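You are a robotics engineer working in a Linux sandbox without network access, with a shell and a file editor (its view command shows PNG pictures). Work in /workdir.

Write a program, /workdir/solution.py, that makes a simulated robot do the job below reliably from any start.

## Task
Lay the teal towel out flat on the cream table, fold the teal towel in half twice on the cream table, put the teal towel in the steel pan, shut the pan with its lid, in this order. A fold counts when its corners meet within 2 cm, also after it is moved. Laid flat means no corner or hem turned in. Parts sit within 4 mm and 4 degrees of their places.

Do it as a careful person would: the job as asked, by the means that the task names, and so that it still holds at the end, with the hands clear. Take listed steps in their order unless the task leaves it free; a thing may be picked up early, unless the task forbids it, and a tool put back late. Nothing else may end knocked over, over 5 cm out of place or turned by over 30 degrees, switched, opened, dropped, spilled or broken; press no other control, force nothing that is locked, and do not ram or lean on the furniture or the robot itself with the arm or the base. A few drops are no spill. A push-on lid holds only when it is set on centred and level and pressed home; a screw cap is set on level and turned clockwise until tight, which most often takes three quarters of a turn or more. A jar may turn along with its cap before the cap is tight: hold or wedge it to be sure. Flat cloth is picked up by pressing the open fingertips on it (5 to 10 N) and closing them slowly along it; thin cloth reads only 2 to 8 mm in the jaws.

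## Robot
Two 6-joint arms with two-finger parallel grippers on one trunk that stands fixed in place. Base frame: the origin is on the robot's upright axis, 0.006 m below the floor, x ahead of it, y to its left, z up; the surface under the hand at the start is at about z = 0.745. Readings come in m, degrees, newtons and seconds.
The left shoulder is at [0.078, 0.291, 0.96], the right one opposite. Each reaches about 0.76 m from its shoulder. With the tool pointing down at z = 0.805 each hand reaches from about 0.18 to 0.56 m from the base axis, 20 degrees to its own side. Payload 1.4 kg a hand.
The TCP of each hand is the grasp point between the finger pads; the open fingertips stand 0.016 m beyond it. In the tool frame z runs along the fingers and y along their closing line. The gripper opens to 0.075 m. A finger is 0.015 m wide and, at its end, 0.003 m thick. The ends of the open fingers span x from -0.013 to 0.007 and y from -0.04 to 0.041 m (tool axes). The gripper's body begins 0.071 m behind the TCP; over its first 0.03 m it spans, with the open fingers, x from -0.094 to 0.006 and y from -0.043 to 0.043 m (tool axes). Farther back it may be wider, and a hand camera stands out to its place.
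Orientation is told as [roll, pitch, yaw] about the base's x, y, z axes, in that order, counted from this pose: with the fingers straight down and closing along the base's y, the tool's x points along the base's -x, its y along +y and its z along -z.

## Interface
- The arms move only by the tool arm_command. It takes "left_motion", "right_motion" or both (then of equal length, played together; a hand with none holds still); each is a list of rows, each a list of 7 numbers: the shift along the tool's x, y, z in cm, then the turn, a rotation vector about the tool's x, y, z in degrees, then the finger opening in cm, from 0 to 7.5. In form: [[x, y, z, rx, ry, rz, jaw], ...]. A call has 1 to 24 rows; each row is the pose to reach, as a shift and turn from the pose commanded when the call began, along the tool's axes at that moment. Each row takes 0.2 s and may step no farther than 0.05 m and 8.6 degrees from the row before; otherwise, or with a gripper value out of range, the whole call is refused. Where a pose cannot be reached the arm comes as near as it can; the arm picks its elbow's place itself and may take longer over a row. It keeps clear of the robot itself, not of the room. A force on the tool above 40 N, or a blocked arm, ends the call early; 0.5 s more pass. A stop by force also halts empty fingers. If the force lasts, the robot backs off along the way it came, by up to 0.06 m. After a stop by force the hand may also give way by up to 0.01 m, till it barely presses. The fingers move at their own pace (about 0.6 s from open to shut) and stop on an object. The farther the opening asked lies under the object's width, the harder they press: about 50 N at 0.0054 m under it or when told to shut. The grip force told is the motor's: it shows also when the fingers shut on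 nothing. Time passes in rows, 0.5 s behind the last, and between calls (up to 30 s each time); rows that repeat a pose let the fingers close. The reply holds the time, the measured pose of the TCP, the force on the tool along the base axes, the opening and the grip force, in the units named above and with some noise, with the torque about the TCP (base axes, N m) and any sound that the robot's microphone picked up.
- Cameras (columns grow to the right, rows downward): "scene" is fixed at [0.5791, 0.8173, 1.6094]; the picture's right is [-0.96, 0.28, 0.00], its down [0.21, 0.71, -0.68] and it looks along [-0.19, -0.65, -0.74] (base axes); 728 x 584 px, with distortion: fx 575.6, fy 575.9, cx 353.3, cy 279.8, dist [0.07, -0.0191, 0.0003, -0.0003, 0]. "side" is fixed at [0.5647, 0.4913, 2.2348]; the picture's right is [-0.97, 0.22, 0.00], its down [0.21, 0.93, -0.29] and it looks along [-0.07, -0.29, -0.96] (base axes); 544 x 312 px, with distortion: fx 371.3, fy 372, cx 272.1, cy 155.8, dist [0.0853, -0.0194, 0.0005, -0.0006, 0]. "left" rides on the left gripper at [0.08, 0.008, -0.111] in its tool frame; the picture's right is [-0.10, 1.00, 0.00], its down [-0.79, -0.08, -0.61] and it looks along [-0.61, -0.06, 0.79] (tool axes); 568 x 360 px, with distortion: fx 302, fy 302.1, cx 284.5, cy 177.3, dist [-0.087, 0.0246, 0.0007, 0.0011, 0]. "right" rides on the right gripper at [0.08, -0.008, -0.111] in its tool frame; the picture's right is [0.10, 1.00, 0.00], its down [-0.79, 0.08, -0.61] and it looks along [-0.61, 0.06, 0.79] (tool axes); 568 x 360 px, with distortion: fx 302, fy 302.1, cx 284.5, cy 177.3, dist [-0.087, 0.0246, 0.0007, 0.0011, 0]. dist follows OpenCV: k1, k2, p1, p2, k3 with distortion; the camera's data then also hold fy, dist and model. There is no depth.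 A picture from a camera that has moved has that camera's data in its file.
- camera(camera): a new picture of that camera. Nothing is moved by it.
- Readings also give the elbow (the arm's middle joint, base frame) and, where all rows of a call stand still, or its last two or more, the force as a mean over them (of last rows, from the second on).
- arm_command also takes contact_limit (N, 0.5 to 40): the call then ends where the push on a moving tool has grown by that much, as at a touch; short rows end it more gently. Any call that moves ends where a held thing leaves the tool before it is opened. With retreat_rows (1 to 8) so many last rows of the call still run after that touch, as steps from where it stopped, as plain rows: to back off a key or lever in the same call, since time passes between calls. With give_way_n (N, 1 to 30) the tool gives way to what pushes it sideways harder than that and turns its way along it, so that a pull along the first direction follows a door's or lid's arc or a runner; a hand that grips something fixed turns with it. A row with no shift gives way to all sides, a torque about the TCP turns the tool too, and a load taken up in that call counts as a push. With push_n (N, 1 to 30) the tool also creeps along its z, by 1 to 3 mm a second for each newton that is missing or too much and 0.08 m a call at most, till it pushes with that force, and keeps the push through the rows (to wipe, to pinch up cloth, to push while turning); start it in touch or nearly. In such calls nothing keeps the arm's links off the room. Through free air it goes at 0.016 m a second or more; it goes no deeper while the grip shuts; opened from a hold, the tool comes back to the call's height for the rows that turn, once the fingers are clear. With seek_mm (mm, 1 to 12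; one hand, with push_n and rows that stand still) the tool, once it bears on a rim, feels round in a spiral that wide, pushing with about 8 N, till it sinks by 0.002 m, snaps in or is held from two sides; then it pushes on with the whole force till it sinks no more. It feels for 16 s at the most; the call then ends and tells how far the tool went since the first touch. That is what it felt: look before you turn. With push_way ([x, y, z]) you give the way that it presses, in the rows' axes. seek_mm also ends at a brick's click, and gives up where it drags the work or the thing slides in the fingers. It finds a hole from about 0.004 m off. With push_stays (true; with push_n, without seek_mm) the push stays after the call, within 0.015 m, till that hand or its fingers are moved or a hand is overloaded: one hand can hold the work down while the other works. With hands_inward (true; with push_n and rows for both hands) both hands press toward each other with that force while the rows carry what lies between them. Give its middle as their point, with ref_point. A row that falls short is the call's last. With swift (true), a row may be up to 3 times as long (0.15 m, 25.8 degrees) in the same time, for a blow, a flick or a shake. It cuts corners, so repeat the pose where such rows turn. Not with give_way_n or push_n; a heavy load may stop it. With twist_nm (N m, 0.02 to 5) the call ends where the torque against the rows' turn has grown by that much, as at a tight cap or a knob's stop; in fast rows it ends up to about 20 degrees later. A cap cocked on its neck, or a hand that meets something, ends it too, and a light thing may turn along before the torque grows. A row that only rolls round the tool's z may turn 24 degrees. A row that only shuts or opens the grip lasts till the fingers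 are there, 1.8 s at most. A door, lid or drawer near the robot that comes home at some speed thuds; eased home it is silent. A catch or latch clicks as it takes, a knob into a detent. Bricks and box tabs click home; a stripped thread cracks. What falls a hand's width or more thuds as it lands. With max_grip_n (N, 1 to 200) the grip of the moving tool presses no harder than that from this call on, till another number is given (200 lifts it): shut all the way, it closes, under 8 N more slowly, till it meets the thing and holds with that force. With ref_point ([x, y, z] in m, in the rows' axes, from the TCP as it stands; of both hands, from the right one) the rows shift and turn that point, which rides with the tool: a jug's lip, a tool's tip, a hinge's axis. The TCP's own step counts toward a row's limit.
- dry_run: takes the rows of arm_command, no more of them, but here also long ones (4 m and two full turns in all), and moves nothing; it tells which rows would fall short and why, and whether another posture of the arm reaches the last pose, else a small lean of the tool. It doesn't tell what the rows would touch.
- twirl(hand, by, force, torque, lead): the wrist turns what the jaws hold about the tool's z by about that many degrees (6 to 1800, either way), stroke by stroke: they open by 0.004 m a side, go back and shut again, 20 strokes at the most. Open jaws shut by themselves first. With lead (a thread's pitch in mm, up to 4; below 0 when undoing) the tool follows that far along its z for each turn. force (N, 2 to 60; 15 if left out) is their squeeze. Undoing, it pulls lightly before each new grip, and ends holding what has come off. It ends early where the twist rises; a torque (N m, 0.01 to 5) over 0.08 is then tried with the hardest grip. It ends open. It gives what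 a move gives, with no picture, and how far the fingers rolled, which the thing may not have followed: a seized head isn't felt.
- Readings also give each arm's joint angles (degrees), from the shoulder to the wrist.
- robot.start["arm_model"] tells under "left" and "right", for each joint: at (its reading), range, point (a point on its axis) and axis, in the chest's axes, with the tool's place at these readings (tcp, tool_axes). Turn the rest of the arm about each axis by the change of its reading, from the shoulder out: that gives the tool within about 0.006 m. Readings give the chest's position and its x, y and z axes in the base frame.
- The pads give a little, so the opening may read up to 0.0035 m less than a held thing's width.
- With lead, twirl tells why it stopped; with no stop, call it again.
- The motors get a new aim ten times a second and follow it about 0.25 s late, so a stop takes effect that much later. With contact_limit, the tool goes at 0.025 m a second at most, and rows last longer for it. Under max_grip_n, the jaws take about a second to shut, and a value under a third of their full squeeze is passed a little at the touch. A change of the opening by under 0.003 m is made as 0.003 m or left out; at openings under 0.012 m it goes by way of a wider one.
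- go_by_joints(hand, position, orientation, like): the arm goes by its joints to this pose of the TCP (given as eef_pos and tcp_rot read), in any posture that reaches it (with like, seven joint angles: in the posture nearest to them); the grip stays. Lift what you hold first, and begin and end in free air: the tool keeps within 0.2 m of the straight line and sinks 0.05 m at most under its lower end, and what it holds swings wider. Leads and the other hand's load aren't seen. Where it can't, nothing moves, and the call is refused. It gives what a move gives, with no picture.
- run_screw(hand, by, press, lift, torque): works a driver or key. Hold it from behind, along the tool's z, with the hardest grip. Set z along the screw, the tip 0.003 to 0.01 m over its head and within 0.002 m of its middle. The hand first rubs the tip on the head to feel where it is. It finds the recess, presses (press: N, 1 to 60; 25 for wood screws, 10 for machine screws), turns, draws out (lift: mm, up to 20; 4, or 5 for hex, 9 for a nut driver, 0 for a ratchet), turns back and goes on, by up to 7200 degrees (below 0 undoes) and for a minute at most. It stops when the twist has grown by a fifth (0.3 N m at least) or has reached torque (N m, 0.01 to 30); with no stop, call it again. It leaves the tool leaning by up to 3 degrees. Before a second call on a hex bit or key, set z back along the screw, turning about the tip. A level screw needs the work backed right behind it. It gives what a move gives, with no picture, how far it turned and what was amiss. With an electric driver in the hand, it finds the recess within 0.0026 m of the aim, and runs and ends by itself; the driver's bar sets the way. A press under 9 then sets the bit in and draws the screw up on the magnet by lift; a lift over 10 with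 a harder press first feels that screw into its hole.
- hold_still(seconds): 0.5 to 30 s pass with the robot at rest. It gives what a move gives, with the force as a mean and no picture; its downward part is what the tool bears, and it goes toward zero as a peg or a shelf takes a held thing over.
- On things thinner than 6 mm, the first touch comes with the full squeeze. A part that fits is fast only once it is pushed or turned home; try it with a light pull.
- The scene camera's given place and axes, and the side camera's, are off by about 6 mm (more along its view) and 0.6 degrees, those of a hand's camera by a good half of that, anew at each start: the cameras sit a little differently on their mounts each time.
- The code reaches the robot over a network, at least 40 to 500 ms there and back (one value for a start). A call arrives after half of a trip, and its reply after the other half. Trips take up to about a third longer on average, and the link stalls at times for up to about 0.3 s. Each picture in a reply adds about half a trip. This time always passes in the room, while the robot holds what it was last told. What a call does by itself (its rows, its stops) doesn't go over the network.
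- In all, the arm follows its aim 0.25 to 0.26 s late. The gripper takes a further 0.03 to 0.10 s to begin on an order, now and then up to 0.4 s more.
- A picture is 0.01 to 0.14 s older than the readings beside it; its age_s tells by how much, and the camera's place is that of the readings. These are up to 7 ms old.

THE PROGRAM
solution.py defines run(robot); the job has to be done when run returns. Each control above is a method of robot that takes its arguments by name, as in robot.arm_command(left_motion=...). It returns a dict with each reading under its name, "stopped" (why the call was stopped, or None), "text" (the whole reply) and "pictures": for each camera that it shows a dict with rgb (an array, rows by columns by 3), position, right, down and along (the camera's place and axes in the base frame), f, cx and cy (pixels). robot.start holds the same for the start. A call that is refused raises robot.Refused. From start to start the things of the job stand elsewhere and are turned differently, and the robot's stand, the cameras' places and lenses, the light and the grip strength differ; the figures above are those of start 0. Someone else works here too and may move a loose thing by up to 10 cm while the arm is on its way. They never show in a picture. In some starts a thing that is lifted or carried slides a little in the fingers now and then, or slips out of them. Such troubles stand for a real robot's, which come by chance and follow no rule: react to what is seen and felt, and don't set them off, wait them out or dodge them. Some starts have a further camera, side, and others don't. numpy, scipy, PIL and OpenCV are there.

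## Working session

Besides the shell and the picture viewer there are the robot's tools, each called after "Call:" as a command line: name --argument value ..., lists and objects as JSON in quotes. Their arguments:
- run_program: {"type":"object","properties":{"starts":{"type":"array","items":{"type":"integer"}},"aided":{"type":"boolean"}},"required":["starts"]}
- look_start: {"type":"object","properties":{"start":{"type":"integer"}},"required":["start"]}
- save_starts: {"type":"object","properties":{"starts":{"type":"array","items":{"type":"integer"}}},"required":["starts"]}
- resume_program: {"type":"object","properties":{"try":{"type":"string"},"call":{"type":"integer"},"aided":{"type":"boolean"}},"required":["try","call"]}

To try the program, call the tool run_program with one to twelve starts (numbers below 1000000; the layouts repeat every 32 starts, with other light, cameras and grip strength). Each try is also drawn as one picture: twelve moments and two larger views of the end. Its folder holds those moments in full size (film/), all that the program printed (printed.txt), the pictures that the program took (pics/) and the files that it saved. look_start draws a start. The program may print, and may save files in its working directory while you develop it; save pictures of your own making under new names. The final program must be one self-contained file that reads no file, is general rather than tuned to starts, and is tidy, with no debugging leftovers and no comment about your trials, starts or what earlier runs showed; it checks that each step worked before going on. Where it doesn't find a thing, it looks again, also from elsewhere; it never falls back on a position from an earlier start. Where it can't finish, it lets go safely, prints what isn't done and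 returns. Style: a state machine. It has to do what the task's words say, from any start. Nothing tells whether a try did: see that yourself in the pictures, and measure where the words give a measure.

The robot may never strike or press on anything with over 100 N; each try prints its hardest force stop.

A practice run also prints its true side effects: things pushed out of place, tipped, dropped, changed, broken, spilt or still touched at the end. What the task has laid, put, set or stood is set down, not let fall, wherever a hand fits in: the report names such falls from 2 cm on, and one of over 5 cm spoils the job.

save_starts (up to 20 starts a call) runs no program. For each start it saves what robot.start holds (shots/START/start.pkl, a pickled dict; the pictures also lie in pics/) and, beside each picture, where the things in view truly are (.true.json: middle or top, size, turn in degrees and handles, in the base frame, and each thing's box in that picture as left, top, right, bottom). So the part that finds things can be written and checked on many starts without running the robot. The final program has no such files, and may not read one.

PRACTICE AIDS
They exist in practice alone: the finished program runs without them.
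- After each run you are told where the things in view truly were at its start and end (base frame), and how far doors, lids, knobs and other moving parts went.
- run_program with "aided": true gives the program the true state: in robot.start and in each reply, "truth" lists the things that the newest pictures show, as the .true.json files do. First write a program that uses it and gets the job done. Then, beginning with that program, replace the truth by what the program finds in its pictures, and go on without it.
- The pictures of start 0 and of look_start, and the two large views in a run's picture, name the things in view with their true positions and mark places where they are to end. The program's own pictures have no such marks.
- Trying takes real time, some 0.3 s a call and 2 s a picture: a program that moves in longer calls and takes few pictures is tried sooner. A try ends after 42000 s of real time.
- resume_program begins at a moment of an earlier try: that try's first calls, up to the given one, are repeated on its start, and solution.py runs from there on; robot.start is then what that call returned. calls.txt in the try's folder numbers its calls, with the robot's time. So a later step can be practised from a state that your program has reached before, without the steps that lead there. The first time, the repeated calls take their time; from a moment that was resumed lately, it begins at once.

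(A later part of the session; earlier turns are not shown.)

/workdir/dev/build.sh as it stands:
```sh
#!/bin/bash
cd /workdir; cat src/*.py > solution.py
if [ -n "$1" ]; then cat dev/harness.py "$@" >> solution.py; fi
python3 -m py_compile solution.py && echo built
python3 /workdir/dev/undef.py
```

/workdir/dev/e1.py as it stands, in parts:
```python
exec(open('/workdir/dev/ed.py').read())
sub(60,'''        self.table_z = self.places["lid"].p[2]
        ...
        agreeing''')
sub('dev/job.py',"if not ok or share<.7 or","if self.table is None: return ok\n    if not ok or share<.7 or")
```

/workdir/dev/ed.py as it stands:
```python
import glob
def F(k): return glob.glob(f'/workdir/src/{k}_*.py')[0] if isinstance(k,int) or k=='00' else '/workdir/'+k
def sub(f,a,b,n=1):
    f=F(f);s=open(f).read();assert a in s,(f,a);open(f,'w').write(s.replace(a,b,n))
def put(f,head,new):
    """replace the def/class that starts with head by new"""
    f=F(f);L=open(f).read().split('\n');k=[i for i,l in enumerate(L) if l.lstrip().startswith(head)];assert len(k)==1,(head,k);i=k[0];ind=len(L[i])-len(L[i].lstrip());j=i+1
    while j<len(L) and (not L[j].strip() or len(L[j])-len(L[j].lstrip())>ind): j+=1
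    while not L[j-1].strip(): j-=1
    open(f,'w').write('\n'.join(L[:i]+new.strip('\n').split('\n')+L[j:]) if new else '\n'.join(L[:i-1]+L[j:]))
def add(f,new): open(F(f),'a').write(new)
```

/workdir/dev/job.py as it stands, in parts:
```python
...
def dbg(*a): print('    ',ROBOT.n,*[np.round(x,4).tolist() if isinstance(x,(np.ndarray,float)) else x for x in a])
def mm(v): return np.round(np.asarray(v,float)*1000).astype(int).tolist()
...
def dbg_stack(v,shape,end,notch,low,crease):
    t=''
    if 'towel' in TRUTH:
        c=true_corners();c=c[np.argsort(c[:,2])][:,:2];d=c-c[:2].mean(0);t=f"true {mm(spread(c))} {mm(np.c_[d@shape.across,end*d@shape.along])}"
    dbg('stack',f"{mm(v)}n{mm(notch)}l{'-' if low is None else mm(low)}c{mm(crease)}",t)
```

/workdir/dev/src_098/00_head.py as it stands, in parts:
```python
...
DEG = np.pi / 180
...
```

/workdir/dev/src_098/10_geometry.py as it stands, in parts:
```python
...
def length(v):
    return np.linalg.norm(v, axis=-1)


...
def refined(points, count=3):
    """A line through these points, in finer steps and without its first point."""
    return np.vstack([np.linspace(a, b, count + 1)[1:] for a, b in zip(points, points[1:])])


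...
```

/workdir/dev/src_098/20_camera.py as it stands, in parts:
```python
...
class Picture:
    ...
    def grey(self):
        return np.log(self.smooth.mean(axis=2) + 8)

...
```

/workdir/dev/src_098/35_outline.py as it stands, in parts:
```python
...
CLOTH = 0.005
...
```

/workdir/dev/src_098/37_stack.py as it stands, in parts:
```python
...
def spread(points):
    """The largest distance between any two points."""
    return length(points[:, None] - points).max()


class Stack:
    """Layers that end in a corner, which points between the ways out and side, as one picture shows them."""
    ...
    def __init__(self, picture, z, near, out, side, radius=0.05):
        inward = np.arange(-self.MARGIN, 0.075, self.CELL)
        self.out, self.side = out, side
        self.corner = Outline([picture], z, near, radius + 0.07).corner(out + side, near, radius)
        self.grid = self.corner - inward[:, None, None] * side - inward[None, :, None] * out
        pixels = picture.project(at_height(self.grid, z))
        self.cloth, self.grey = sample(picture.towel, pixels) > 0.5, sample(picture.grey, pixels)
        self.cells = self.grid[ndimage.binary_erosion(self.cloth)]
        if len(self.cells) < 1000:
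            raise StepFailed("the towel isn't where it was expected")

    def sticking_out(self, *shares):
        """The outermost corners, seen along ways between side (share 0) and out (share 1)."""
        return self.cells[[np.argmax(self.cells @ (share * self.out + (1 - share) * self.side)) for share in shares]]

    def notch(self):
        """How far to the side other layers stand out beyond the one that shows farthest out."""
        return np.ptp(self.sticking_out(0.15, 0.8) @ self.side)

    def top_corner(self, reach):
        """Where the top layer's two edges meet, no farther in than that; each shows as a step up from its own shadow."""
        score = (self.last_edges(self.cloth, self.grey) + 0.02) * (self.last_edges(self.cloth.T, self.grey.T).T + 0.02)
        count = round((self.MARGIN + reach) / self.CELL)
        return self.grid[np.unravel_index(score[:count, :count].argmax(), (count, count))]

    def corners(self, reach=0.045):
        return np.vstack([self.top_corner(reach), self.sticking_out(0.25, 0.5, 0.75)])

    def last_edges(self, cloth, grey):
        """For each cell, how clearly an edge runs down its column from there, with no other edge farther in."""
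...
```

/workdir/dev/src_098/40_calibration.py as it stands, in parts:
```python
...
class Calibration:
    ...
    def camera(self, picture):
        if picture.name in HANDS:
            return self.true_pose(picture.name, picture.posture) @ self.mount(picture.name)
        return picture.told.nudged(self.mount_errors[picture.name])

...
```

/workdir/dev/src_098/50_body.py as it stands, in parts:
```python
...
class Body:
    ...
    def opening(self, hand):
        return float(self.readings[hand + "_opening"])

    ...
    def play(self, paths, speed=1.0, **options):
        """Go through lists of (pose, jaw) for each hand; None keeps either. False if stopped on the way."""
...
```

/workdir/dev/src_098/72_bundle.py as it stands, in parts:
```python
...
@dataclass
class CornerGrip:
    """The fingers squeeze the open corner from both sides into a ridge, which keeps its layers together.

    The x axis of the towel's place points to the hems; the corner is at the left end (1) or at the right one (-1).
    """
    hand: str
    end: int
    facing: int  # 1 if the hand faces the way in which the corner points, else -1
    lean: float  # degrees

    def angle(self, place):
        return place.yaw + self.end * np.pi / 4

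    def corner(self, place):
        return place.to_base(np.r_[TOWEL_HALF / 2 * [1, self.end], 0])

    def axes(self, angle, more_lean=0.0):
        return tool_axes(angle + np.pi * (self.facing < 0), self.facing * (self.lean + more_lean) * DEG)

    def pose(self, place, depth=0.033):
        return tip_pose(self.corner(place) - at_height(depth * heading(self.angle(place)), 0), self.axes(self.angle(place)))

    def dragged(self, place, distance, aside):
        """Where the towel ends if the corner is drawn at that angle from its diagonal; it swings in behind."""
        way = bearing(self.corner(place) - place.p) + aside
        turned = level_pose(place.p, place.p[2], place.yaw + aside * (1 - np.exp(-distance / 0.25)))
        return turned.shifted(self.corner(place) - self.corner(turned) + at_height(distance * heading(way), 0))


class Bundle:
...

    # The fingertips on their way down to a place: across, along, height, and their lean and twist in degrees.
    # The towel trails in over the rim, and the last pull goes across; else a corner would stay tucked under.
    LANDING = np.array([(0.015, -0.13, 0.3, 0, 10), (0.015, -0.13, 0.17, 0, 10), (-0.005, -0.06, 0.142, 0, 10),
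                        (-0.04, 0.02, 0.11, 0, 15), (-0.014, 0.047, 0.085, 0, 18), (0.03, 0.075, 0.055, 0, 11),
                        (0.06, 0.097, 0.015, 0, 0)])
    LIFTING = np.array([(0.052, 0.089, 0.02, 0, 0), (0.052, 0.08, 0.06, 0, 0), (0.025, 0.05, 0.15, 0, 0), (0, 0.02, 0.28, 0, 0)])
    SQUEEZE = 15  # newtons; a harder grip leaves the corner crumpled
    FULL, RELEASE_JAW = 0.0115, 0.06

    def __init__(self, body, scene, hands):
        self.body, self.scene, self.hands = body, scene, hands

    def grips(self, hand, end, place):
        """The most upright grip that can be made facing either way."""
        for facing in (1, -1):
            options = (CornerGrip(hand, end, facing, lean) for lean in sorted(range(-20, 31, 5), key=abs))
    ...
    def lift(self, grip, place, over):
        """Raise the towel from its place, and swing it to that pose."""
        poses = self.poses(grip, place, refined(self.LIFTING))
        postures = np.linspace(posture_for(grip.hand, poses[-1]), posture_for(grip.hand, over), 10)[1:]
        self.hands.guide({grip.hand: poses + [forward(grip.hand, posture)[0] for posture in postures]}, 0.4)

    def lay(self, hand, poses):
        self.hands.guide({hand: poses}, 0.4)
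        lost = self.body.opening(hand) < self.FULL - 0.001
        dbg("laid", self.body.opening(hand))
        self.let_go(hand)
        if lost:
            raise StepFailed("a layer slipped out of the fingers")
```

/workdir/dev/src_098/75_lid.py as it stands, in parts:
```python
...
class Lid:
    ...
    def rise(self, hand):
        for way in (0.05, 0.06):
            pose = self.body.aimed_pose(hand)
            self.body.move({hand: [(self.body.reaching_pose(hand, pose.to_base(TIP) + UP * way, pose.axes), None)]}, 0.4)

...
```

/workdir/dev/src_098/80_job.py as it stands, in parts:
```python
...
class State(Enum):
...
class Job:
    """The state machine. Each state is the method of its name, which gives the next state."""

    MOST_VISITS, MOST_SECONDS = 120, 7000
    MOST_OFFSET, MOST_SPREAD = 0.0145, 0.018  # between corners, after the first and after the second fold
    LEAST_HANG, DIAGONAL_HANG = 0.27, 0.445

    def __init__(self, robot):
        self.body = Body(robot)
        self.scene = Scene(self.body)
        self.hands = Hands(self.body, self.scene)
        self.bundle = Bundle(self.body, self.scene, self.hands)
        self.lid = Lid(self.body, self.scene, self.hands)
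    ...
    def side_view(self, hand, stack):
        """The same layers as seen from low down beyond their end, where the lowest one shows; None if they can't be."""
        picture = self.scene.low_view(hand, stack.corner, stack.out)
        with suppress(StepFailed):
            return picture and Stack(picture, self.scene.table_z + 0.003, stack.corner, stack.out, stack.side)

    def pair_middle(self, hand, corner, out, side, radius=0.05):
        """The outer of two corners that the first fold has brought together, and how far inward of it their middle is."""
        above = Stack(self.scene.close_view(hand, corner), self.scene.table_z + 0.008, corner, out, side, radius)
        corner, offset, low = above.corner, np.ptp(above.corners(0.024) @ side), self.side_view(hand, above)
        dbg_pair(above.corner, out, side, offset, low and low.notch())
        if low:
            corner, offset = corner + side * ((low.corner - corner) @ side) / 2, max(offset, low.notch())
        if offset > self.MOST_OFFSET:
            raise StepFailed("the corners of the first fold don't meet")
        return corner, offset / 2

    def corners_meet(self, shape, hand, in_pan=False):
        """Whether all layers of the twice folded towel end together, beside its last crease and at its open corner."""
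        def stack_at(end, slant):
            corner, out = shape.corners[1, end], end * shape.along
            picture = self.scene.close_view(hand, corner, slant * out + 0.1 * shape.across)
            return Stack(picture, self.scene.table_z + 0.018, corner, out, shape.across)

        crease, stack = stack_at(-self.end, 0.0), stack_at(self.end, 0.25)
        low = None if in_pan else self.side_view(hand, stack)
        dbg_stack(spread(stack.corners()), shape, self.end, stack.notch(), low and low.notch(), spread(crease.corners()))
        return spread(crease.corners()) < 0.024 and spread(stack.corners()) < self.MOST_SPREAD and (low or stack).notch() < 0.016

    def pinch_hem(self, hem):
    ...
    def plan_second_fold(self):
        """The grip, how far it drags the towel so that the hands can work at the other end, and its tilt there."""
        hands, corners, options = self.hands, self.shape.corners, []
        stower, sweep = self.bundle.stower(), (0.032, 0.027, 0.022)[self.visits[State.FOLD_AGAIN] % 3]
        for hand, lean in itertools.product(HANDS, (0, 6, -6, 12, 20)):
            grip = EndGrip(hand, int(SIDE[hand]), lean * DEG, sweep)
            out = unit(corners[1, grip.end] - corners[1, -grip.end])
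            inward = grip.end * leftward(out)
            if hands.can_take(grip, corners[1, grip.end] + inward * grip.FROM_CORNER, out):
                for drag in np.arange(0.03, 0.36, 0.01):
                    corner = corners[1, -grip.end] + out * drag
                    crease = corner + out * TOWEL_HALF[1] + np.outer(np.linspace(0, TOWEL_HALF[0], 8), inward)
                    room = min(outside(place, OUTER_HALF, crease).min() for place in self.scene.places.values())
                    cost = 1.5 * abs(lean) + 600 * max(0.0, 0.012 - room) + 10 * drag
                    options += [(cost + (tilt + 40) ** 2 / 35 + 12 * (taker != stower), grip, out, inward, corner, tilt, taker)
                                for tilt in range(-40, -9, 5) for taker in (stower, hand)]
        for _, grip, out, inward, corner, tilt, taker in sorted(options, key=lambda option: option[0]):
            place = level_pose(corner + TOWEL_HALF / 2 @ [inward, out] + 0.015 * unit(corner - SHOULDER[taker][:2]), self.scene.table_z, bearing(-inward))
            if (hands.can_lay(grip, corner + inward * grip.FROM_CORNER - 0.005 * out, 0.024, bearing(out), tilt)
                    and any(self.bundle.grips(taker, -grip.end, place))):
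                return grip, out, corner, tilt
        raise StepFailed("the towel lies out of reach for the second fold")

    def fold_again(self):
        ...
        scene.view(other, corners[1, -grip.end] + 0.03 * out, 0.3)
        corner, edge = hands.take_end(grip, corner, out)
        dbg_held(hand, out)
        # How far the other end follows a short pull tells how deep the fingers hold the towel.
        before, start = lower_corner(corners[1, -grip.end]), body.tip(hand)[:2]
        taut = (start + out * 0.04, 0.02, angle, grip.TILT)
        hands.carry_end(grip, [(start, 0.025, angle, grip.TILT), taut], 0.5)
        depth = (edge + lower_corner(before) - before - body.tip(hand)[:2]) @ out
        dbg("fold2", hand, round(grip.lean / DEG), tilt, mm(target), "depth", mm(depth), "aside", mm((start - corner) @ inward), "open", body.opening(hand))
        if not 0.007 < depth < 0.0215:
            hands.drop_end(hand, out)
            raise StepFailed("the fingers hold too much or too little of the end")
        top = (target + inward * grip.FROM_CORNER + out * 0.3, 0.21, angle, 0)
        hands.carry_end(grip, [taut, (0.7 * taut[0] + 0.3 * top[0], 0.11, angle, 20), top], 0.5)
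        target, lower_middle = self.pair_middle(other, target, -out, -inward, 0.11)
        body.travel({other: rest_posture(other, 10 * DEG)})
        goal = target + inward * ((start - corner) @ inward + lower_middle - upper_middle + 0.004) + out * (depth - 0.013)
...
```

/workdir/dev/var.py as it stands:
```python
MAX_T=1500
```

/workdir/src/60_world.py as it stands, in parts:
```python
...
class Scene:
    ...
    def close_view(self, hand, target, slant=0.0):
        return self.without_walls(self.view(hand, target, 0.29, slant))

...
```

```bash
cd /workdir && python3 - <<'E'
exec(open('dev/ed.py').read())
sub(37,"""        self.cells = self.grid[ndimage.binary_erosion(self.cloth)]
""","""        self.cells = self.grid[ndimage.binary_erosion(self.cloth)]
        self.slant = (picture.camera.p[:2] - self.corner) / (picture.camera.p[2] - z)
""")
put(37,'def top_corner','''
    def top_corner(self, reach):
        """Where the top layer's two edges meet, no farther in than that; each shows as a step up from its own shadow."""
        score = (self.last_edges(self.cloth, self.grey) + 0.02) * (self.last_edges(self.cloth.T, self.grey.T).T + 0.02)
        score /= 1 + (length(self.grid - self.corner) / 0.03) ** 2
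        count = round((self.MARGIN + reach) / self.CELL)
        return self.grid[np.unravel_index(score[:count, :count].argmax(), (count, count))]
''')
put(37,'def corners','''
    def corners(self, reach, rise):
        """The outermost corners, and that of the top layer, which lies higher than they by the rise."""
        return np.vstack([self.top_corner(reach) + rise * self.slant, self.sticking_out(0.25, 0.5, 0.75)])
''')
sub(80,"above.corners(0.024)","above.corners(0.024, CLOTH / 2)")
put(80,'def corners_meet','''
    def corners_meet(self, shape, hand, in_pan=False):
        """Whether all layers of the twice folded towel end together at its open corner, as most of three looks show."""
        corner, out, stacks = shape.corners[1, self.end], self.end * shape.along, []
        for slant in (0.25 * out - 0.2 * shape.across, -0.05 * out + 0.1 * shape.across, 0.25 * out + 0.1 * shape.across):
            stacks.append(Stack(self.scene.close_view(hand, corner, slant), self.scene.table_z + 0.018, corner, out, shape.across))
        gap = np.median([spread(stack.corners(0.045, 0.009)) for stack in stacks])
        low = None if in_pan else self.side_view(hand, stacks[-1])
        dbg("stacks", [mm(spread(stack.corners(0.045, 0.009))) for stack in stacks], [mm(stack.notch()) for stack in stacks])
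        dbg_stack(gap, shape, self.end, stacks[-1].notch(), low and low.notch(), 0)
        return gap < self.MOST_SPREAD and (low or stacks[-1]).notch() < 0.016
''')
sub(80,"0.0145, 0.018 ","0.0145, 0.019 ")
sub(80,"(0.032, 0.027, 0.022)[self.visits[State.FOLD_AGAIN] % 3]","(0.032, 0.037)[(self.visits[State.FOLD_AGAIN] + VARIANT()) % 2]")
sub(80,"lean * DEG, sweep)","lean * DEG, sweep + 0.0003 * abs(lean))")
sub(80,'''round(grip.lean / DEG), tilt,''','''f"{round(grip.lean / DEG)}s{mm(grip.sweep)}", tilt,''')
sub(72,"0.0115, 0.06","0.0128, 0.06")
sub(72,"self.FULL - 0.001","self.FULL - 0.002")
sub(72,'''        poses = self.poses(grip, place, refined(self.LIFTING))
''','''        if VARIANT(2):
            self.body.play({grip.hand: [(None, 0.0)] * 2}, max_grip_n=28)
            dbg("harder", self.body.opening(grip.hand))
        poses = self.poses(grip, place, refined(self.LIFTING))
''')
add('dev/job.py','''
def VARIANT(k=1): return round(abs(ROBOT.start['left_eef_pos'][0])*1e4)//k%2
''')
E
cat > dev/f2.sh <<'E'
#!/bin/bash
# fold-2 details of runs
cd /workdir; for f in runs/$1_*/log.txt; do s=${f#*start}; s=${s%/*}; grep -E " (FOLD_AGAIN|took 2|held2|fold2)|GAP.* at " $f | awk '/FOLD_AGAIN/{if(l)print l; l="'$s' " $1; g=1; next} /took 2/{l=l " o" $4*1000} /held2/{l=l " H" $6 $9} /fold2/{l=l " " substr($3,1,1) " l" $4 " t" $5 " " $6 $7 " d" $9} /GAP/{if(g){sub(/.*GAP/,"GAP");sub(/ at .*/,"");l=l " " $0;g=0}} END{print l}' | sed 's/, /,/g; s/  */ /g; s/\],\[/|/g; s/\[//g; s/\]//g'; done
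E
chmod +x dev/f2.sh; cat dev/brief.py | head -40; echo "MAX_T=1600" > dev/var.py; dev/build.sh dev/var.py dev/job.py
```

```text
import sys,glob,re
AB=dict(CALIBRATE='cal',CLEAR_SITE='cs',INSPECT='I',GRAB='G',TAKE_TAIL='t',HAND_OVER='h',STRETCH='S',TAKE_FLAP='flap',TAKE_HEM='hem',LAY_OUT='L',SMOOTH='sm',FOLD_ONCE='F1',FOLD_AGAIN='F2',RECOVER='',CHECK_FOLD='cf',CHECK_PAN='cp',DRAG_NEAR='drag',UNFOLD='unf')
for f in sorted(glob.glob(f'/workdir/runs/{sys.argv[1]}_*/log.txt'),key=lambda f:int(f.split('start')[1].split('/')[0])):
    o=[]
    for l in open(f):
        m=re.match(r'(\d+) t(\d+) ([A-Z_]+)',l)
        if m:o.append(AB.get(m[3],m[3].lower())+('@'+m[1] if m[3] in('FOLD_ONCE','FOLD_AGAIN','STOW','SHUT_PAN','LAY_OUT') else ''))
        elif ' shape ' in l:
            t=l.split('| ')[1].strip();o[-1]+='('+(t.split()[1] if t.startswith(('open','GAP')) else ','.join(re.findall(r'\[(-?\d+)',t)[:2]) if t else l.split('area ')[1].split()[0])+')'
        elif ' stack ' in l:x=l.split();o[-1]+='<'+x[2]+('/'+x[4] if len(x)>4 else '')+'>'
        elif ' pair ' in l:x=l.split();o[-1]+=f'<{x[2]},{x[3][:2]}>'
        elif ' fold2 ' in l:o[-1]+='d'+l.split('depth ')[1].split()[0]
        elif ' took o' in l or ' off o' in l:x=l.split();o[-1]+=(x[2] if x[1]=='took' else '')+('('+x[4]+')' if len(x)>4 else '')
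        elif ' took ' in l:o[-1]+='o%.1f'%(1000*float(l.split()[-1]))
        elif ' span ' in l:o[-1]+=l.split()[-1][1:4]
        elif 'FAILED' in l:o.append('!'+l.split()[2]+':'+l.split()[3].split(':')[0])
        elif ' laid ' in l and 'GAP' in l:o[-1]+='('+l.split()[4]+')'
        elif ' LID ' in l:o.append(re.sub(r' \[\[.*','',l.split('LID')[1].strip()))
        elif 'Error' in l:o.append(l.strip())
    print(f.split('start')[1].split('/')[0]+':',*[x for x in o if x])
built
undefined set() set() unused set()
```

Call:
run_program --starts '[34,39,43,45,46,47,48,49,50,51,53,54]' --aided true

```text
start 34: the program ran to its end; ended at 1606 s after 974 calls; force stops 0; side effects: none; picture: runs/099_start34/film.png
truly, at the start (base frame, m): teal towel middle [0.397, 0.07, 0.76], its own corners [[0.495, 0.107, 0.743], [0.384, -0.011, 0.741], [0.442, 0.024, 0.789], [0.316, 0.199, 0.741]], 26% lying open; cream table top [0.478, 0.038, 0.738], turned -87.0 degrees; steel pan top [0.319, -0.289, 0.742], turned -176.0 degrees; steel pan middle [0.319, -0.289, 0.768], turned -176.0 degrees; clear pan lid middle [0.394, 0.478, 0.758], turned 11.0 degrees
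truly, at the end (base frame, m): teal towel middle [0.507, 0.145, 0.741], its own corners [[0.66, 0.365, 0.743], [0.656, -0.08, 0.741], [0.363, -0.076, 0.745], [0.363, 0.369, 0.741]], 100% lying open; cream table top [0.478, 0.038, 0.738], turned -87.0 degrees; steel pan top [0.319, -0.289, 0.742], turned -176.0 degrees; steel pan middle [0.319, -0.289, 0.768], turned -176.0 degrees; clear pan lid middle [0.344, 0.524, 0.758], turned 94.0 degrees

start 39: the program ran to its end; ended at 1627 s after 974 calls; force stops 2, the hardest at 40 N; side effects: none; picture: runs/099_start39/film.png
truly, at the start (base frame, m): teal towel middle [0.386, -0.153, 0.761], its own corners [[0.486, -0.11, 0.746], [0.371, -0.227, 0.743], [0.387, -0.162, 0.804], [0.295, -0.033, 0.743]], 29% lying open; cream table top [0.479, -0.13, 0.74], turned -104.0 degrees; steel pan top [0.417, -0.47, 0.744], turned 159.0 degrees; steel pan middle [0.417, -0.47, 0.77], turned 159.0 degrees; clear pan lid middle [0.438, 0.25, 0.76], turned 63.0 degrees
truly, at the end (base frame, m): teal towel middle [0.39, 0.084, 0.753], its own corners [[0.451, -0.025, 0.743], [0.454, -0.008, 0.764], [0.461, -0.027, 0.757], [0.462, -0.022, 0.752]], 26% lying open; cream table top [0.479, -0.13, 0.74], turned -104.0 degrees; steel pan top [0.417, -0.47, 0.744], turned 159.0 degrees; steel pan middle [0.417, -0.47, 0.77], turned 159.0 degrees; clear pan lid middle [0.43, 0.407, 0.76], turned 78.0 degrees

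start 43: the program ran to its end; ended at 1605 s after 943 calls; force stops 1, the hardest at 40 N; side effects: none; picture: runs/099_start43/film.png
truly, at the start (base frame, m): teal towel middle [0.391, -0.135, 0.767], its own corners [[0.479, -0.072, 0.751], [0.402, -0.22, 0.748], [0.45, -0.175, 0.788], [0.278, -0.04, 0.748]], 26% lying open; cream table top [0.468, -0.144, 0.745], turned -99.0 degrees; steel pan top [0.409, -0.467, 0.749], turned 40.0 degrees; steel pan middle [0.409, -0.467, 0.775], turned 40.0 degrees; clear pan lid middle [0.476, 0.196, 0.765], turned -138.0 degrees
truly, at the end (base frame, m): teal towel middle [0.408, -0.47, 0.763], its own corners [[0.292, -0.458, 0.752], [0.281, -0.448, 0.771], [0.278, -0.442, 0.768], [0.298, -0.441, 0.763]], 26% lying open; cream table top [0.468, -0.144, 0.745], turned -99.0 degrees; steel pan top [0.409, -0.467, 0.749], turned 40.0 degrees; steel pan middle [0.409, -0.467, 0.775], turned 40.0 degrees; clear pan lid middle [0.376, 0.38, 0.765], turned -99.0 degrees

start 45: the program ran to its end; ended at 1645 s after 860 calls; force stops 0; side effects: none; picture: runs/099_start45/film.png
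truly, at the start (base frame, m): teal towel middle [0.403, -0.096, 0.771], its own corners [[0.509, -0.074, 0.754], [0.396, -0.17, 0.759], [0.444, -0.146, 0.797], [0.339, 0.039, 0.752]], 26% lying open; cream table top [0.46, -0.186, 0.749], turned -103.0 degrees; steel pan top [0.393, -0.519, 0.753], turned 102.0 degrees; steel pan middle [0.393, -0.519, 0.779], turned 102.0 degrees; clear pan lid middle [0.473, 0.18, 0.769], turned -21.0 degrees
truly, at the end (base frame, m): teal towel middle [0.392, -0.032, 0.756], its own corners [[0.462, 0.19, 0.752], [0.453, -0.255, 0.757], [0.456, -0.253, 0.752], [0.435, 0.19, 0.752]], 51% lying open; cream table top [0.46, -0.186, 0.749], turned -103.0 degrees; steel pan top [0.393, -0.519, 0.753], turned 102.0 degrees; steel pan middle [0.393, -0.519, 0.779], turned 102.0 degrees; clear pan lid middle [0.401, 0.347, 0.769], turned 76.0 degrees

start 46: the program ran to its end; ended at 1639 s after 1028 calls; force stops 0; side effects: face towel is still touched; picture: runs/099_start46/film.png
truly, at the start (base frame, m): teal towel middle [0.384, -0.031, 0.756], its own corners [[0.466, 0.04, 0.739], [0.402, -0.111, 0.737], [0.431, -0.049, 0.792], [0.265, 0.055, 0.737]], 26% lying open; cream table top [0.489, -0.033, 0.734], turned -87.0 degrees; steel pan top [0.521, -0.391, 0.738], turned 59.0 degrees; steel pan middle [0.521, -0.391, 0.764], turned 59.0 degrees; clear pan lid middle [0.416, 0.3, 0.754], turned -147.0 degrees
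truly, at the end (base frame, m): teal towel middle [0.426, 0.095, 0.774], its own corners [[0.323, 0.178, 0.738], [0.496, -0.101, 0.737], [0.463, -0.086, 0.77], [0.393, 0.26, 0.816]], 40% lying open; cream table top [0.489, -0.033, 0.734], turned -87.0 degrees; steel pan top [0.521, -0.391, 0.738], turned 59.0 degrees; steel pan middle [0.521, -0.391, 0.764], turned 59.0 degrees; clear pan lid middle [0.367, 0.45, 0.754], turned -87.0 degrees

start 47: the program ran to its end; ended at 1618 s after 896 calls; force stops 0; side effects: face towel is still touched; picture: runs/099_start47/film.png
truly, at the start (base frame, m): teal towel middle [0.437, -0.016, 0.766], its own corners [[0.534, 0.037, 0.75], [0.455, -0.087, 0.757], [0.46, -0.044, 0.802], [0.341, 0.098, 0.747]], 27% lying open; steel pan top [0.446, -0.356, 0.748], turned -63.0 degrees; steel pan middle [0.446, -0.356, 0.774], turned -63.0 degrees; clear pan lid middle [0.381, 0.319, 0.764], turned -24.0 degrees
truly, at the end (base frame, m): teal towel middle [0.396, 0.264, 0.806], its own corners [[0.445, 0.393, 0.966], [0.447, 0.068, 0.753], [0.474, 0.068, 0.747], [0.444, 0.415, 0.953]], 38% lying open; cream table top [0.465, -0.042, 0.744], turned -95.0 degrees; steel pan top [0.446, -0.356, 0.748], turned -63.0 degrees; steel pan middle [0.446, -0.356, 0.774], turned -63.0 degrees; clear pan lid middle [0.324, 0.466, 0.764], turned -93.0 degrees

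start 48: the program ran to its end; ended at 1617 s after 872 calls; force stops 0; side effects: none; picture: runs/099_start48/film.png
truly, at the start (base frame, m): teal towel middle [0.424, -0.037, 0.768], its own corners [[0.522, -0.009, 0.748], [0.395, -0.115, 0.747], [0.477, -0.102, 0.764], [0.356, 0.097, 0.747]], 25% lying open; cream table top [0.504, -0.022, 0.744], turned -89.0 degrees; steel pan top [0.384, -0.343, 0.748], turned 87.0 degrees; steel pan middle [0.384, -0.343, 0.774], turned 87.0 degrees; clear pan lid middle [0.496, 0.428, 0.764], turned -89.0 degrees
truly, at the end (base frame, m): teal towel middle [0.417, 0.076, 0.748], its own corners [[0.568, -0.141, 0.747], [0.541, 0.301, 0.747], [0.303, 0.29, 0.747], [0.27, -0.147, 0.747]], 96% lying open; cream table top [0.504, -0.022, 0.744], turned -89.0 degrees; steel pan top [0.384, -0.343, 0.748], turned 87.0 degrees; steel pan middle [0.384, -0.343, 0.774], turned 87.0 degrees; clear pan lid middle [0.447, 0.5, 0.764], turned -89.0 degrees

start 49: the program ran to its end; ended at 1602 s after 975 calls; force stops 0; side effects: none; picture: runs/099_start49/film.png
truly, at the start (base frame, m): teal towel middle [0.447, 0.029, 0.764], its own corners [[0.547, 0.065, 0.747], [0.446, -0.044, 0.752], [0.499, -0.02, 0.779], [0.365, 0.157, 0.745]], 26% lying open; cream table top [0.481, -0.008, 0.742], turned -99.0 degrees; steel pan top [0.422, -0.362, 0.746], turned -43.0 degrees; steel pan middle [0.422, -0.362, 0.772], turned -43.0 degrees; clear pan lid middle [0.577, 0.354, 0.762], turned -15.0 degrees
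truly, at the end (base frame, m): teal towel middle [0.412, -0.363, 0.765], its own corners [[0.45, -0.228, 0.775], [0.378, -0.341, 0.748], [0.452, -0.23, 0.759], [0.454, -0.222, 0.766]], 26% lying open; cream table top [0.481, -0.008, 0.742], turned -99.0 degrees; steel pan top [0.422, -0.362, 0.746], turned -43.0 degrees; steel pan middle [0.422, -0.362, 0.772], turned -43.0 degrees; clear pan lid middle [0.369, 0.511, 0.762], turned -90.0 degrees

start 50: the program ran to its end; ended at 766 s after 469 calls; force stops 0; side effects: none; picture: runs/099_start50/film.png
truly, at the start (base frame, m): teal towel middle [0.374, -0.101, 0.771], its own corners [[0.48, -0.064, 0.755], [0.379, -0.18, 0.761], [0.397, -0.125, 0.808], [0.293, 0.019, 0.752]], 27% lying open; cream table top [0.498, -0.192, 0.749], turned -102.0 degrees; steel pan top [0.407, -0.546, 0.753], turned -73.0 degrees; steel pan middle [0.407, -0.546, 0.779], turned -73.0 degrees; clear pan lid middle [0.463, 0.158, 0.769], turned 169.0 degrees
truly, at the end (base frame, m): teal towel middle [0.423, -0.545, 0.765], its own corners [[0.539, -0.583, 0.762], [0.555, -0.582, 0.77], [0.538, -0.585, 0.776], [0.54, -0.582, 0.756]], 27% lying open; cream table top [0.498, -0.192, 0.749], turned -102.0 degrees; steel pan top [0.406, -0.546, 0.753], turned -73.0 degrees; steel pan middle [0.406, -0.546, 0.779], turned -73.0 degrees; clear pan lid middle [0.405, -0.548, 0.821], turned -73.0 degrees

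start 51: the program ran to its end; ended at 1639 s after 941 calls; force stops 0; side effects: face towel is still touched; picture: runs/099_start51/film.png
truly, at the start (base frame, m): teal towel middle [0.554, 0.051, 0.753], its own corners [[0.626, 0.132, 0.737], [0.586, -0.028, 0.734], [0.608, 0.03, 0.78], [0.424, 0.121, 0.734]], 26% lying open; cream table top [0.609, 0.058, 0.731], turned -92.0 degrees; steel pan top [0.54, -0.322, 0.735], turned -108.0 degrees; steel pan middle [0.54, -0.322, 0.761], turned -108.0 degrees; clear pan lid middle [0.523, 0.427, 0.751], turned -3.0 degrees
truly, at the end (base frame, m): teal towel middle [0.49, 0.11, 0.736], its own corners [[0.657, -0.049, 0.749], [0.582, 0.314, 0.755], [0.311, 0.298, 0.737], [0.417, -0.135, 0.738]], 88% lying open; cream table top [0.609, 0.058, 0.731], turned -92.0 degrees; steel pan top [0.54, -0.322, 0.735], turned -108.0 degrees; steel pan middle [0.54, -0.322, 0.761], turned -108.0 degrees; clear pan lid middle [0.446, 0.552, 0.751], turned 87.0 degrees

start 53: the program ran to its end; ended at 1601 s after 745 calls; force stops 0; side effects: none; picture: runs/099_start53/film.png
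truly, at the start (base frame, m): teal towel middle [0.498, 0.032, 0.769], its own corners [[0.586, 0.095, 0.752], [0.508, -0.049, 0.75], [0.543, 0.01, 0.806], [0.388, 0.129, 0.75]], 26% lying open; cream table top [0.602, 0.02, 0.747], turned -93.0 degrees; steel pan top [0.546, -0.378, 0.751], turned 118.0 degrees; steel pan middle [0.546, -0.378, 0.777], turned 118.0 degrees; clear pan lid middle [0.534, 0.382, 0.767], turned 104.0 degrees
truly, at the end (base frame, m): teal towel middle [0.389, 0.072, 0.754], its own corners [[0.455, 0.294, 0.753], [0.45, -0.135, 0.755], [0.454, -0.147, 0.75], [0.45, 0.286, 0.75]], 51% lying open; cream table top [0.602, 0.02, 0.747], turned -93.0 degrees; steel pan top [0.546, -0.379, 0.751], turned 118.0 degrees; steel pan middle [0.546, -0.379, 0.777], turned 118.0 degrees; clear pan lid middle [0.438, 0.513, 0.767], turned 90.0 degrees

start 54: the program ran to its end; ended at 1642 s after 875 calls; force stops 0; side effects: face towel is still touched; picture: runs/099_start54/film.png
truly, at the start (base frame, m): teal towel middle [0.337, -0.11, 0.765], its own corners [[0.393, -0.02, 0.747], [0.377, -0.184, 0.747], [0.392, -0.124, 0.8], [0.198, -0.053, 0.747]], 27% lying open; cream table top [0.487, -0.095, 0.744], turned -84.0 degrees; steel pan top [0.509, -0.429, 0.748], turned 149.0 degrees; steel pan middle [0.509, -0.429, 0.774], turned 149.0 degrees; clear pan lid middle [0.515, 0.208, 0.764], turned 95.0 degrees
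truly, at the end (base frame, m): teal towel middle [0.397, 0.009, 0.753], its own corners [[0.469, 0.215, 0.77], [0.472, -0.193, 0.779], [0.48, -0.195, 0.749], [0.469, 0.223, 0.753]], 45% lying open; cream table top [0.487, -0.095, 0.744], turned -84.0 degrees; steel pan top [0.509, -0.429, 0.748], turned 149.0 degrees; steel pan middle [0.509, -0.429, 0.774], turned 149.0 degrees; clear pan lid middle [0.473, 0.424, 0.764], turned 95.0 degrees
```

```bash
cd /workdir; python3 dev/brief.py 099; dev/f2.sh 099
```

```text
34: cal cs cs I(0.26) G t t S.47 flap L@161.33 I(0.98) hem L@215.37 I(0.98) sm I(1.0) F1@245 I(3,-11) F2@285<8,2>o4.0d15<6,No> I(23) cf<27n7l-c0/23> I(23) G t t S.41 h t S.51 flap L@497.36 I(0.93) sm I(0.99) hem L@556.39 I(1.0) F1@577 I(-13,-2) F2@617<2,2>o4.0d11<3,1> I(20) cf<17n3l2c0/20> stow@666 drago8.5(20)o14.0(22)(48) I(48) cf<38n25l10c0/48> I(48) G t t S.51 flap L@822.34 I(1.0) sm I(1.0) F1@854 I(8,-3) F2@894<3,2>o13.5 !914:take_end I(8,-3) unf L@956.38 I(1.0)
39: cal cs !44:grasp cs cs I(0.29) G t t S.33 h t S.51 flap L@201.38 I(0.99) sm I(1.0) hem L@270.37 I(0.93) sm I(0.96) hem L@320 !325:tighten cs I(0.24) G t t S.41 h t S.52 flap L@517.39 I(1.0) F1@534 I(-11,-2) F2@569<1,0>o3.6d11<10,2> I(32) cf<23n8l13c0/32> I(32) G t t S.38 h t S.42 h t S.45 h t S.51 flap L@832.38 I(1.0) hem L@886.38 I(1.0) F1@902 I(3,11) F2@939<1,10>o3.9d13<2,10>
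43: cal cs !42:guide cs cs I(0.26) G t t S.45 h t S.45 h t S.48 flap L@239.33 I(0.9) sm I(0.93) hem L@289.38 I(1.0) F1@305 I(-16,9) F2@343<11,21> !349:pair_middle I(-16,9) unf L@398.37 I(0.65) G t S.52 flap L@482.38 I(1.0) F1@499 I(-10,-10) F2@535<6,3>o4.2d10<10,2> I(21) cf<18n5l2c0/21> stow@584o15.6(17) !609:lay cs !617:__init__ cs !625:__init__ cs !633:__init__ cs !641:__init__ cs !649:__init__ cs !657:__init__ cs !665:__init__ cs !673:__init__ cs !681:__init__ cs !689:__init__ cs !697:__init__ cs !705:__init__ cs !713:__init__ cs !721:__init__ cs !729:__init__ cs !737:__init__ cs !745:__init__ cs !753:__init__ cs !761:__init__ cs !769:__init__ cs !777:__init__ cs !785:__init__ cs !793:__init__ cs !801:__init__ cs !809:__init__ cs !817:__init__ cs !825:__init__ cs !833:__init__ cs !841:__init__ cs !849:__init__ cs !857:__init__ cs !865:__init__ cs !873:__init__ cs !881:__init__ cs !889:__init__ cs !897:__init__ cs !905:__init__ cs !913:__init__ cs !921:__init__ cs !929:__init__ cs !937:__init__
45: cal cs cs I(0.26) G t t S.50 flap L@161.36 I(0.9) sm I(0.92) hem L@233.37 I(0.93) sm I(0.95) hem L@298.37 I(0.94) sm I(0.99) hem L@377.36 I(0.95) sm I(0.99) G t S.49 flap L@481.36 I(0.94) sm I(0.99) F1@506 I(-3,-4) F2@542<2,3>o4.5d21<8,6> I(25) cf<24n12l5c0/25> I(25) G t t S.46 flap L@690.37 I(0.98) sm I(1.0) hem L@753.39 I(0.98) sm I(0.98) hem L@803.39 I(0.98) sm I(1.0) F1@830
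46: cal cs cs I(0.26) G t t S.50 flap L@164.38 I(1.0) F1@180 I(11,0) F2@216<2,3>o11.0 !237:take_end I(11,-1) unf L@274.38 I(1.0) sm I(1.0) hem L@339.37 I(0.98) sm I(1.0) hem L@402.38 I(1.0) F1@418 I(7,5) F2@454<2,6>o3.8d17<2,9> I(39) cf<21n11l10c0/39> I(39) G t t S.48 flap L@633.37 I(0.86) G t t S.44 h t S.45 h t S.42 h t S.45 !858:stretch cs I(0.31) G t t S.38 h t S.39 h t
47: cal cs cs I(0.27) G t t S.48 flap L@151.33 I(0.82) hem L@197.37 I(0.9) sm I(0.92) hem L@251.35 I(0.97) sm I(1.0) F1@277 I(9,4) G t t S.46 flap L@410.37 I(1.0) F1@427 I(1,8) G t t S.42 h t S.42 h t S.52 flap L@651.37 I(0.99) F1@668 I(-3,7) G t t S.49 flap L@815.36 I(0.99) F1@831 I(-26,-5) F2@867<4,0>o4.1d8<20,1> !896:pair_middle
48: cal cs cs I(0.25) G t S.44 h t S.49 flap L@160.38 I(0.96) sm I(0.98) hem L@225.38 I(0.91) sm I(0.97) hem L@277.35 I(1.0) sm I(1.0) F1@302 I(9,9) F2@338<2,10>o14.5 !359:take_end I(9,13) unf L@411.37 I(1.0) hem L@464.36 I(1.0) F1@479 I(6,4) F2@515<3,4>o4.1d12<3,7> I(15) cf<14n2l9c0/15> stow@562 drago14.5(14)(11) I(11) cf<11n5l8c0/11> stow@595o12.4(11)o13.3(9) !635:lay cs I(10) G t t S.41 h t S.44 h t S.49 flap L@862.37
49: cal cs cs I(0.26) G t t S.51 flap L@153.37 I(0.86) hem L@192.37 I(0.97) sm I(1.0) F1@218 I(0,-3) F2@255<3,3>o4.3d11<13,13> I(25) cf<12n4l22c0/25> I(25) G t t S.51 flap L@409.37 I(0.96) sm I(1.0) F1@435 I(10,3) F2@471<3,6>o3.9d9<3,10> I(15) cf<11n0l15c0/15> stow@520 drago15.2(20)(17) I(17) cf<15n2l17c0/17> I(17) G t t S.36 h t S.45 h t S.49 flap L@724.38 I(1.0) F1@740 I(7,-19) F2@776<16,1> !783:pair_middle I(7,-19) unf L@821.39 I(1.0) F1@838 I(0,4) F2@875<1,3>o3.9d13<1,2> I(16) cf<17n0l3c0/16> stow@924o12.9(23) !949:lay cs I(0.26)
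50: cal cs cs I(0.27) G t t S.51 flap L@166.39 I(1.0) F1@185 I(4,-2) F2@224<0,5>o4.6d13<1,0> I(15) cf<9n8l2c0/15> stow@274o15.0(10)(17) cp(17)<19n2l-c0/17> fetch_lid !322:grasp free_lid fetch_lid !341:guide free_lid fetch_lid fetch_lid shut_pan@366 !381:guide free_lid fetch_lid shut_pan@391 check_lid [-1, -2, 42] 0.0 tilt 0 GAP 17
51: cal cs cs I(0.26) G t t S.48 flap L@150.36 I(0.87) hem L@217.35 I(1.0) F1@232 I(4,3) F2@269<1,2>o9.5 !289:take_end I(4,3) unf L@326.39 I(1.0) F1@343 I(3,-1) F2@379<0,2>o3.5d17<18,18> !407:pair_middle I(0.29) G t t S.49 flap L@566.35 I(0.99) F1@580 I(6,5) F2@616<1,15> !622:pair_middle I(6,5) unf L@659.39 I(1.0) F1@676 I(4,2) F2@713<1,10>o4.2d13<7,1> I(21) cf<21n7l1c0/21> I(21) G t t S.53 flap L@863.38 I(0.98) sm I(1.0) hem
53: cal cs !42:guide cs !59:guide cs !79:guide cs cs I(0.26) G t t S.47 flap L@201.39 I(1.0) F1@218 I(11,2) F2@255<2,15> !261:pair_middle I(11,2) unf L@313.37 I(1.0) F1@329 I(-7,-5) F2@368<6,1>o4.3d12<13,2> I(14) cf<9n3l1c0/14> stow@415o11.8(11)o11.5(8)o13.0(16) !470:lay cs I(20) G t t t S.36 h t S.51 flap L@671.38 I(1.0) F1@687 I(-4,3) F2@724<1,3>o13.9 !745:take_end
54: cal cs cs I(0.27) G t t S.41 h t S.38 h t S.37 h t S.44 !247:stretch cs I(0.32) G t S.49 flap L@346.39 I(0.63) G t S.43 h t S.41 h t S.40 h t S.44 h t S.48 flap L@581.35 I(0.91) sm I(1.0) hem L@648.38 I(1.0) F1@664 I(8,-2) F2@703<2,12>o4.3d29 !727:fold_again I(0,5) unf L@764.38 I(1.0) F1@780 I(9,5) F2@819<2,20> !826:pair_middle I(9,5) unf
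34 285 o4 H-5,5 l l0s37 t-40 449,190 d15 H8,10 GAP 23 -2,-2,1|2,1,6|-3,-10,15|2,12,21
34 617 o4 H0,12 l l0s32 t-35 454,166 d11 H5,8 GAP 20 3,2,1|-9,7,6|1,-10,22|4,2,26
34 894 o13.5
39 569 o3.6 H-10,6 l l12s36 t-20 456,4 d11 H-23,-9 GAP 32 -2,-4,2|-12,-6,8|4,-5,12|11,16,18
39 939 o3.9 H-17,-16 l l12s41 t-20 456,6 d13 H6,-10
43 343
43 535 o4.2 H-5,0 l l6s39 t-15 454,4 d10 H16,-1 GAP 21 0,1,0|-9,-2,6|2,-10,12|8,10,18
45 542 o4.5 H2,10 r l0s32 t-40 450,-149 d21 H6,9 GAP 25 -1,3,2|-5,10,9|3,2,24|4,-13,28
46 216 o11
46 454 o3.8 H-3,22 l l0s37 t-20 459,77 d17 H14,11 GAP 39 2,-3,1|9,-1,6|-1,-17,11|-11,21,38
47 867 o4.1 H4,14 l l0s37 t-25 455,95 d8
48 338 o14.5
48 515 o4.1 H-1,11 l l0s32 t-35 461,139 d12 H17,11 GAP 15 -1,2,0|6,-2,7|2,-5,13|-8,5,22
49 255 o4.3 H1,13 l l0s32 t-35 454,134 d11 H8,5 GAP 25 -1,-1,3|-12,-6,3|7,-5,13|7,10,24
49 471 o3.9 H5,15 l l0s37 t-35 456,142 d9 H7,7 GAP 15 -8,0,3|2,0,7|6,-5,13|0,4,23
49 776
49 875 o3.9 H3,8 l l0s37 t-20 452,47 d13 H6,8 GAP 16 0,0,3|0,-2,9|5,-6,16|-4,7,23
50 224 o4.6 H4,8 r l0s37 t-40 450,-150 d13 H1,7 GAP 15 1,-1,1|-2,0,7|3,8,18|-1,-6,19
51 269 o9.5
51 379 o3.5 H0,23 l l0s32 t-40 447,169 d17
51 616
51 713 o4.2 H8,15 l l0s32 t-40 448,168 d13 H0,13 GAP 21 2,-3,3|4,1,8|-5,-10,14|-1,11,22
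53 255
53 368 o4.3 H7,11 r l0s32 t-20 454,-37 d12 H7,9 GAP 14 1,-2,3|-3,-1,9|-1,9,19|2,-5,25
53 724 o13.9
54 703 o4.3 H-13,6 r l6s34 t-25 453,-63 d29
54 819
```

```bash
cd /workdir; for s in 34 43 48 49 50 53; do echo "== $s"; grep -E " (took o|laid|harder|off|stow Corner|drag Corner)" runs/099_start$s/log.txt | sed 's/, /,/g; s/CornerGrip//; s/^ *//; s/\]\] \[\[.*/]]/' | cut -c1-130; done
```

```text
== 34
668 drag (hand='left',end=-1,facing=1,lean=0) [-3,-63,0] -19
682 took o8.5 GAP 20 [[0,3,25],[-9,-7,34],[1,-2,38],[8,5,43]]
697 took o14.0 GAP 22 [[5,-10,4],[-5,0,27],[-1,11,39],[2,-1,45]]
701 off o61.0 GAP 48 [[15,-25,1],[-12,2,14],[4,5,29],[-7,18,30]]
== 43
586 stow (hand='right',end=-1,facing=-1,lean=0) [409,-473,748] -140 0
600 took o15.6 GAP 17 [[-5,8,9],[-7,-1,21],[4,-7,23],[8,1,26]]
601 harder 0.0133
607 laid 0.0099
== 48
564 drag (hand='left',end=-1,facing=1,lean=0) [-2,-47,0] -17
577 took o14.5 GAP 14 [[-3,5,14],[6,2,31],[1,1,34],[-4,-8,49]]
581 off o60.4 GAP 11 [[-1,-3,0],[5,1,6],[0,6,11],[-4,-4,20]]
597 stow (hand='right',end=-1,facing=-1,lean=-10) [384,-344,747] -92 13
611 took o12.4 GAP 11 [[3,-5,27],[-1,3,44],[4,-1,45],[-6,2,50]]
626 took o13.3 GAP 9 [[3,2,40],[3,0,58],[-1,1,62],[-5,-3,79]]
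627 harder 0.0109
633 laid 0.0097
== 49
522 drag (hand='left',end=-1,facing=1,lean=0) [7,-57,0] -13
535 took o15.2 GAP 20 [[-5,1,17],[2,4,23],[9,4,39],[-6,-9,52]]
539 off o60.5 GAP 17 [[-9,0,3],[-1,1,6],[6,7,13],[4,-8,22]]
926 stow (hand='right',end=-1,facing=-1,lean=0) [420,-362,742] 137 0
940 took o12.9 GAP 23 [[8,-11,3],[-2,6,27],[-3,10,35],[-3,-4,48]]
941 harder 0.0105
947 laid 0.007
== 50
276 stow (hand='right',end=1,facing=1,lean=0) [404,-545,751] -73 20
289 took o15.0 GAP 10 [[-1,-3,20],[0,1,33],[2,6,45],[-1,-4,53]]
294 laid 0.0133
297 off o60.5 GAP 17 [[-1,-3,5],[-1,-4,11],[2,12,19],[0,-5,25]]
== 53
417 stow (hand='right',end=1,facing=1,lean=0) [546,-383,747] -62 27
431 took o11.8 GAP 11 [[1,-5,23],[-4,-1,37],[4,-1,40],[0,7,48]]
446 took o11.5 GAP 8 [[-1,0,21],[-5,0,27],[3,-2,41],[2,2,47]]
462 took o13.0 GAP 16 [[-7,6,15],[-2,-1,35],[6,-3,37],[3,-2,52]]
463 harder 0.0112
468 laid 0.0105
```

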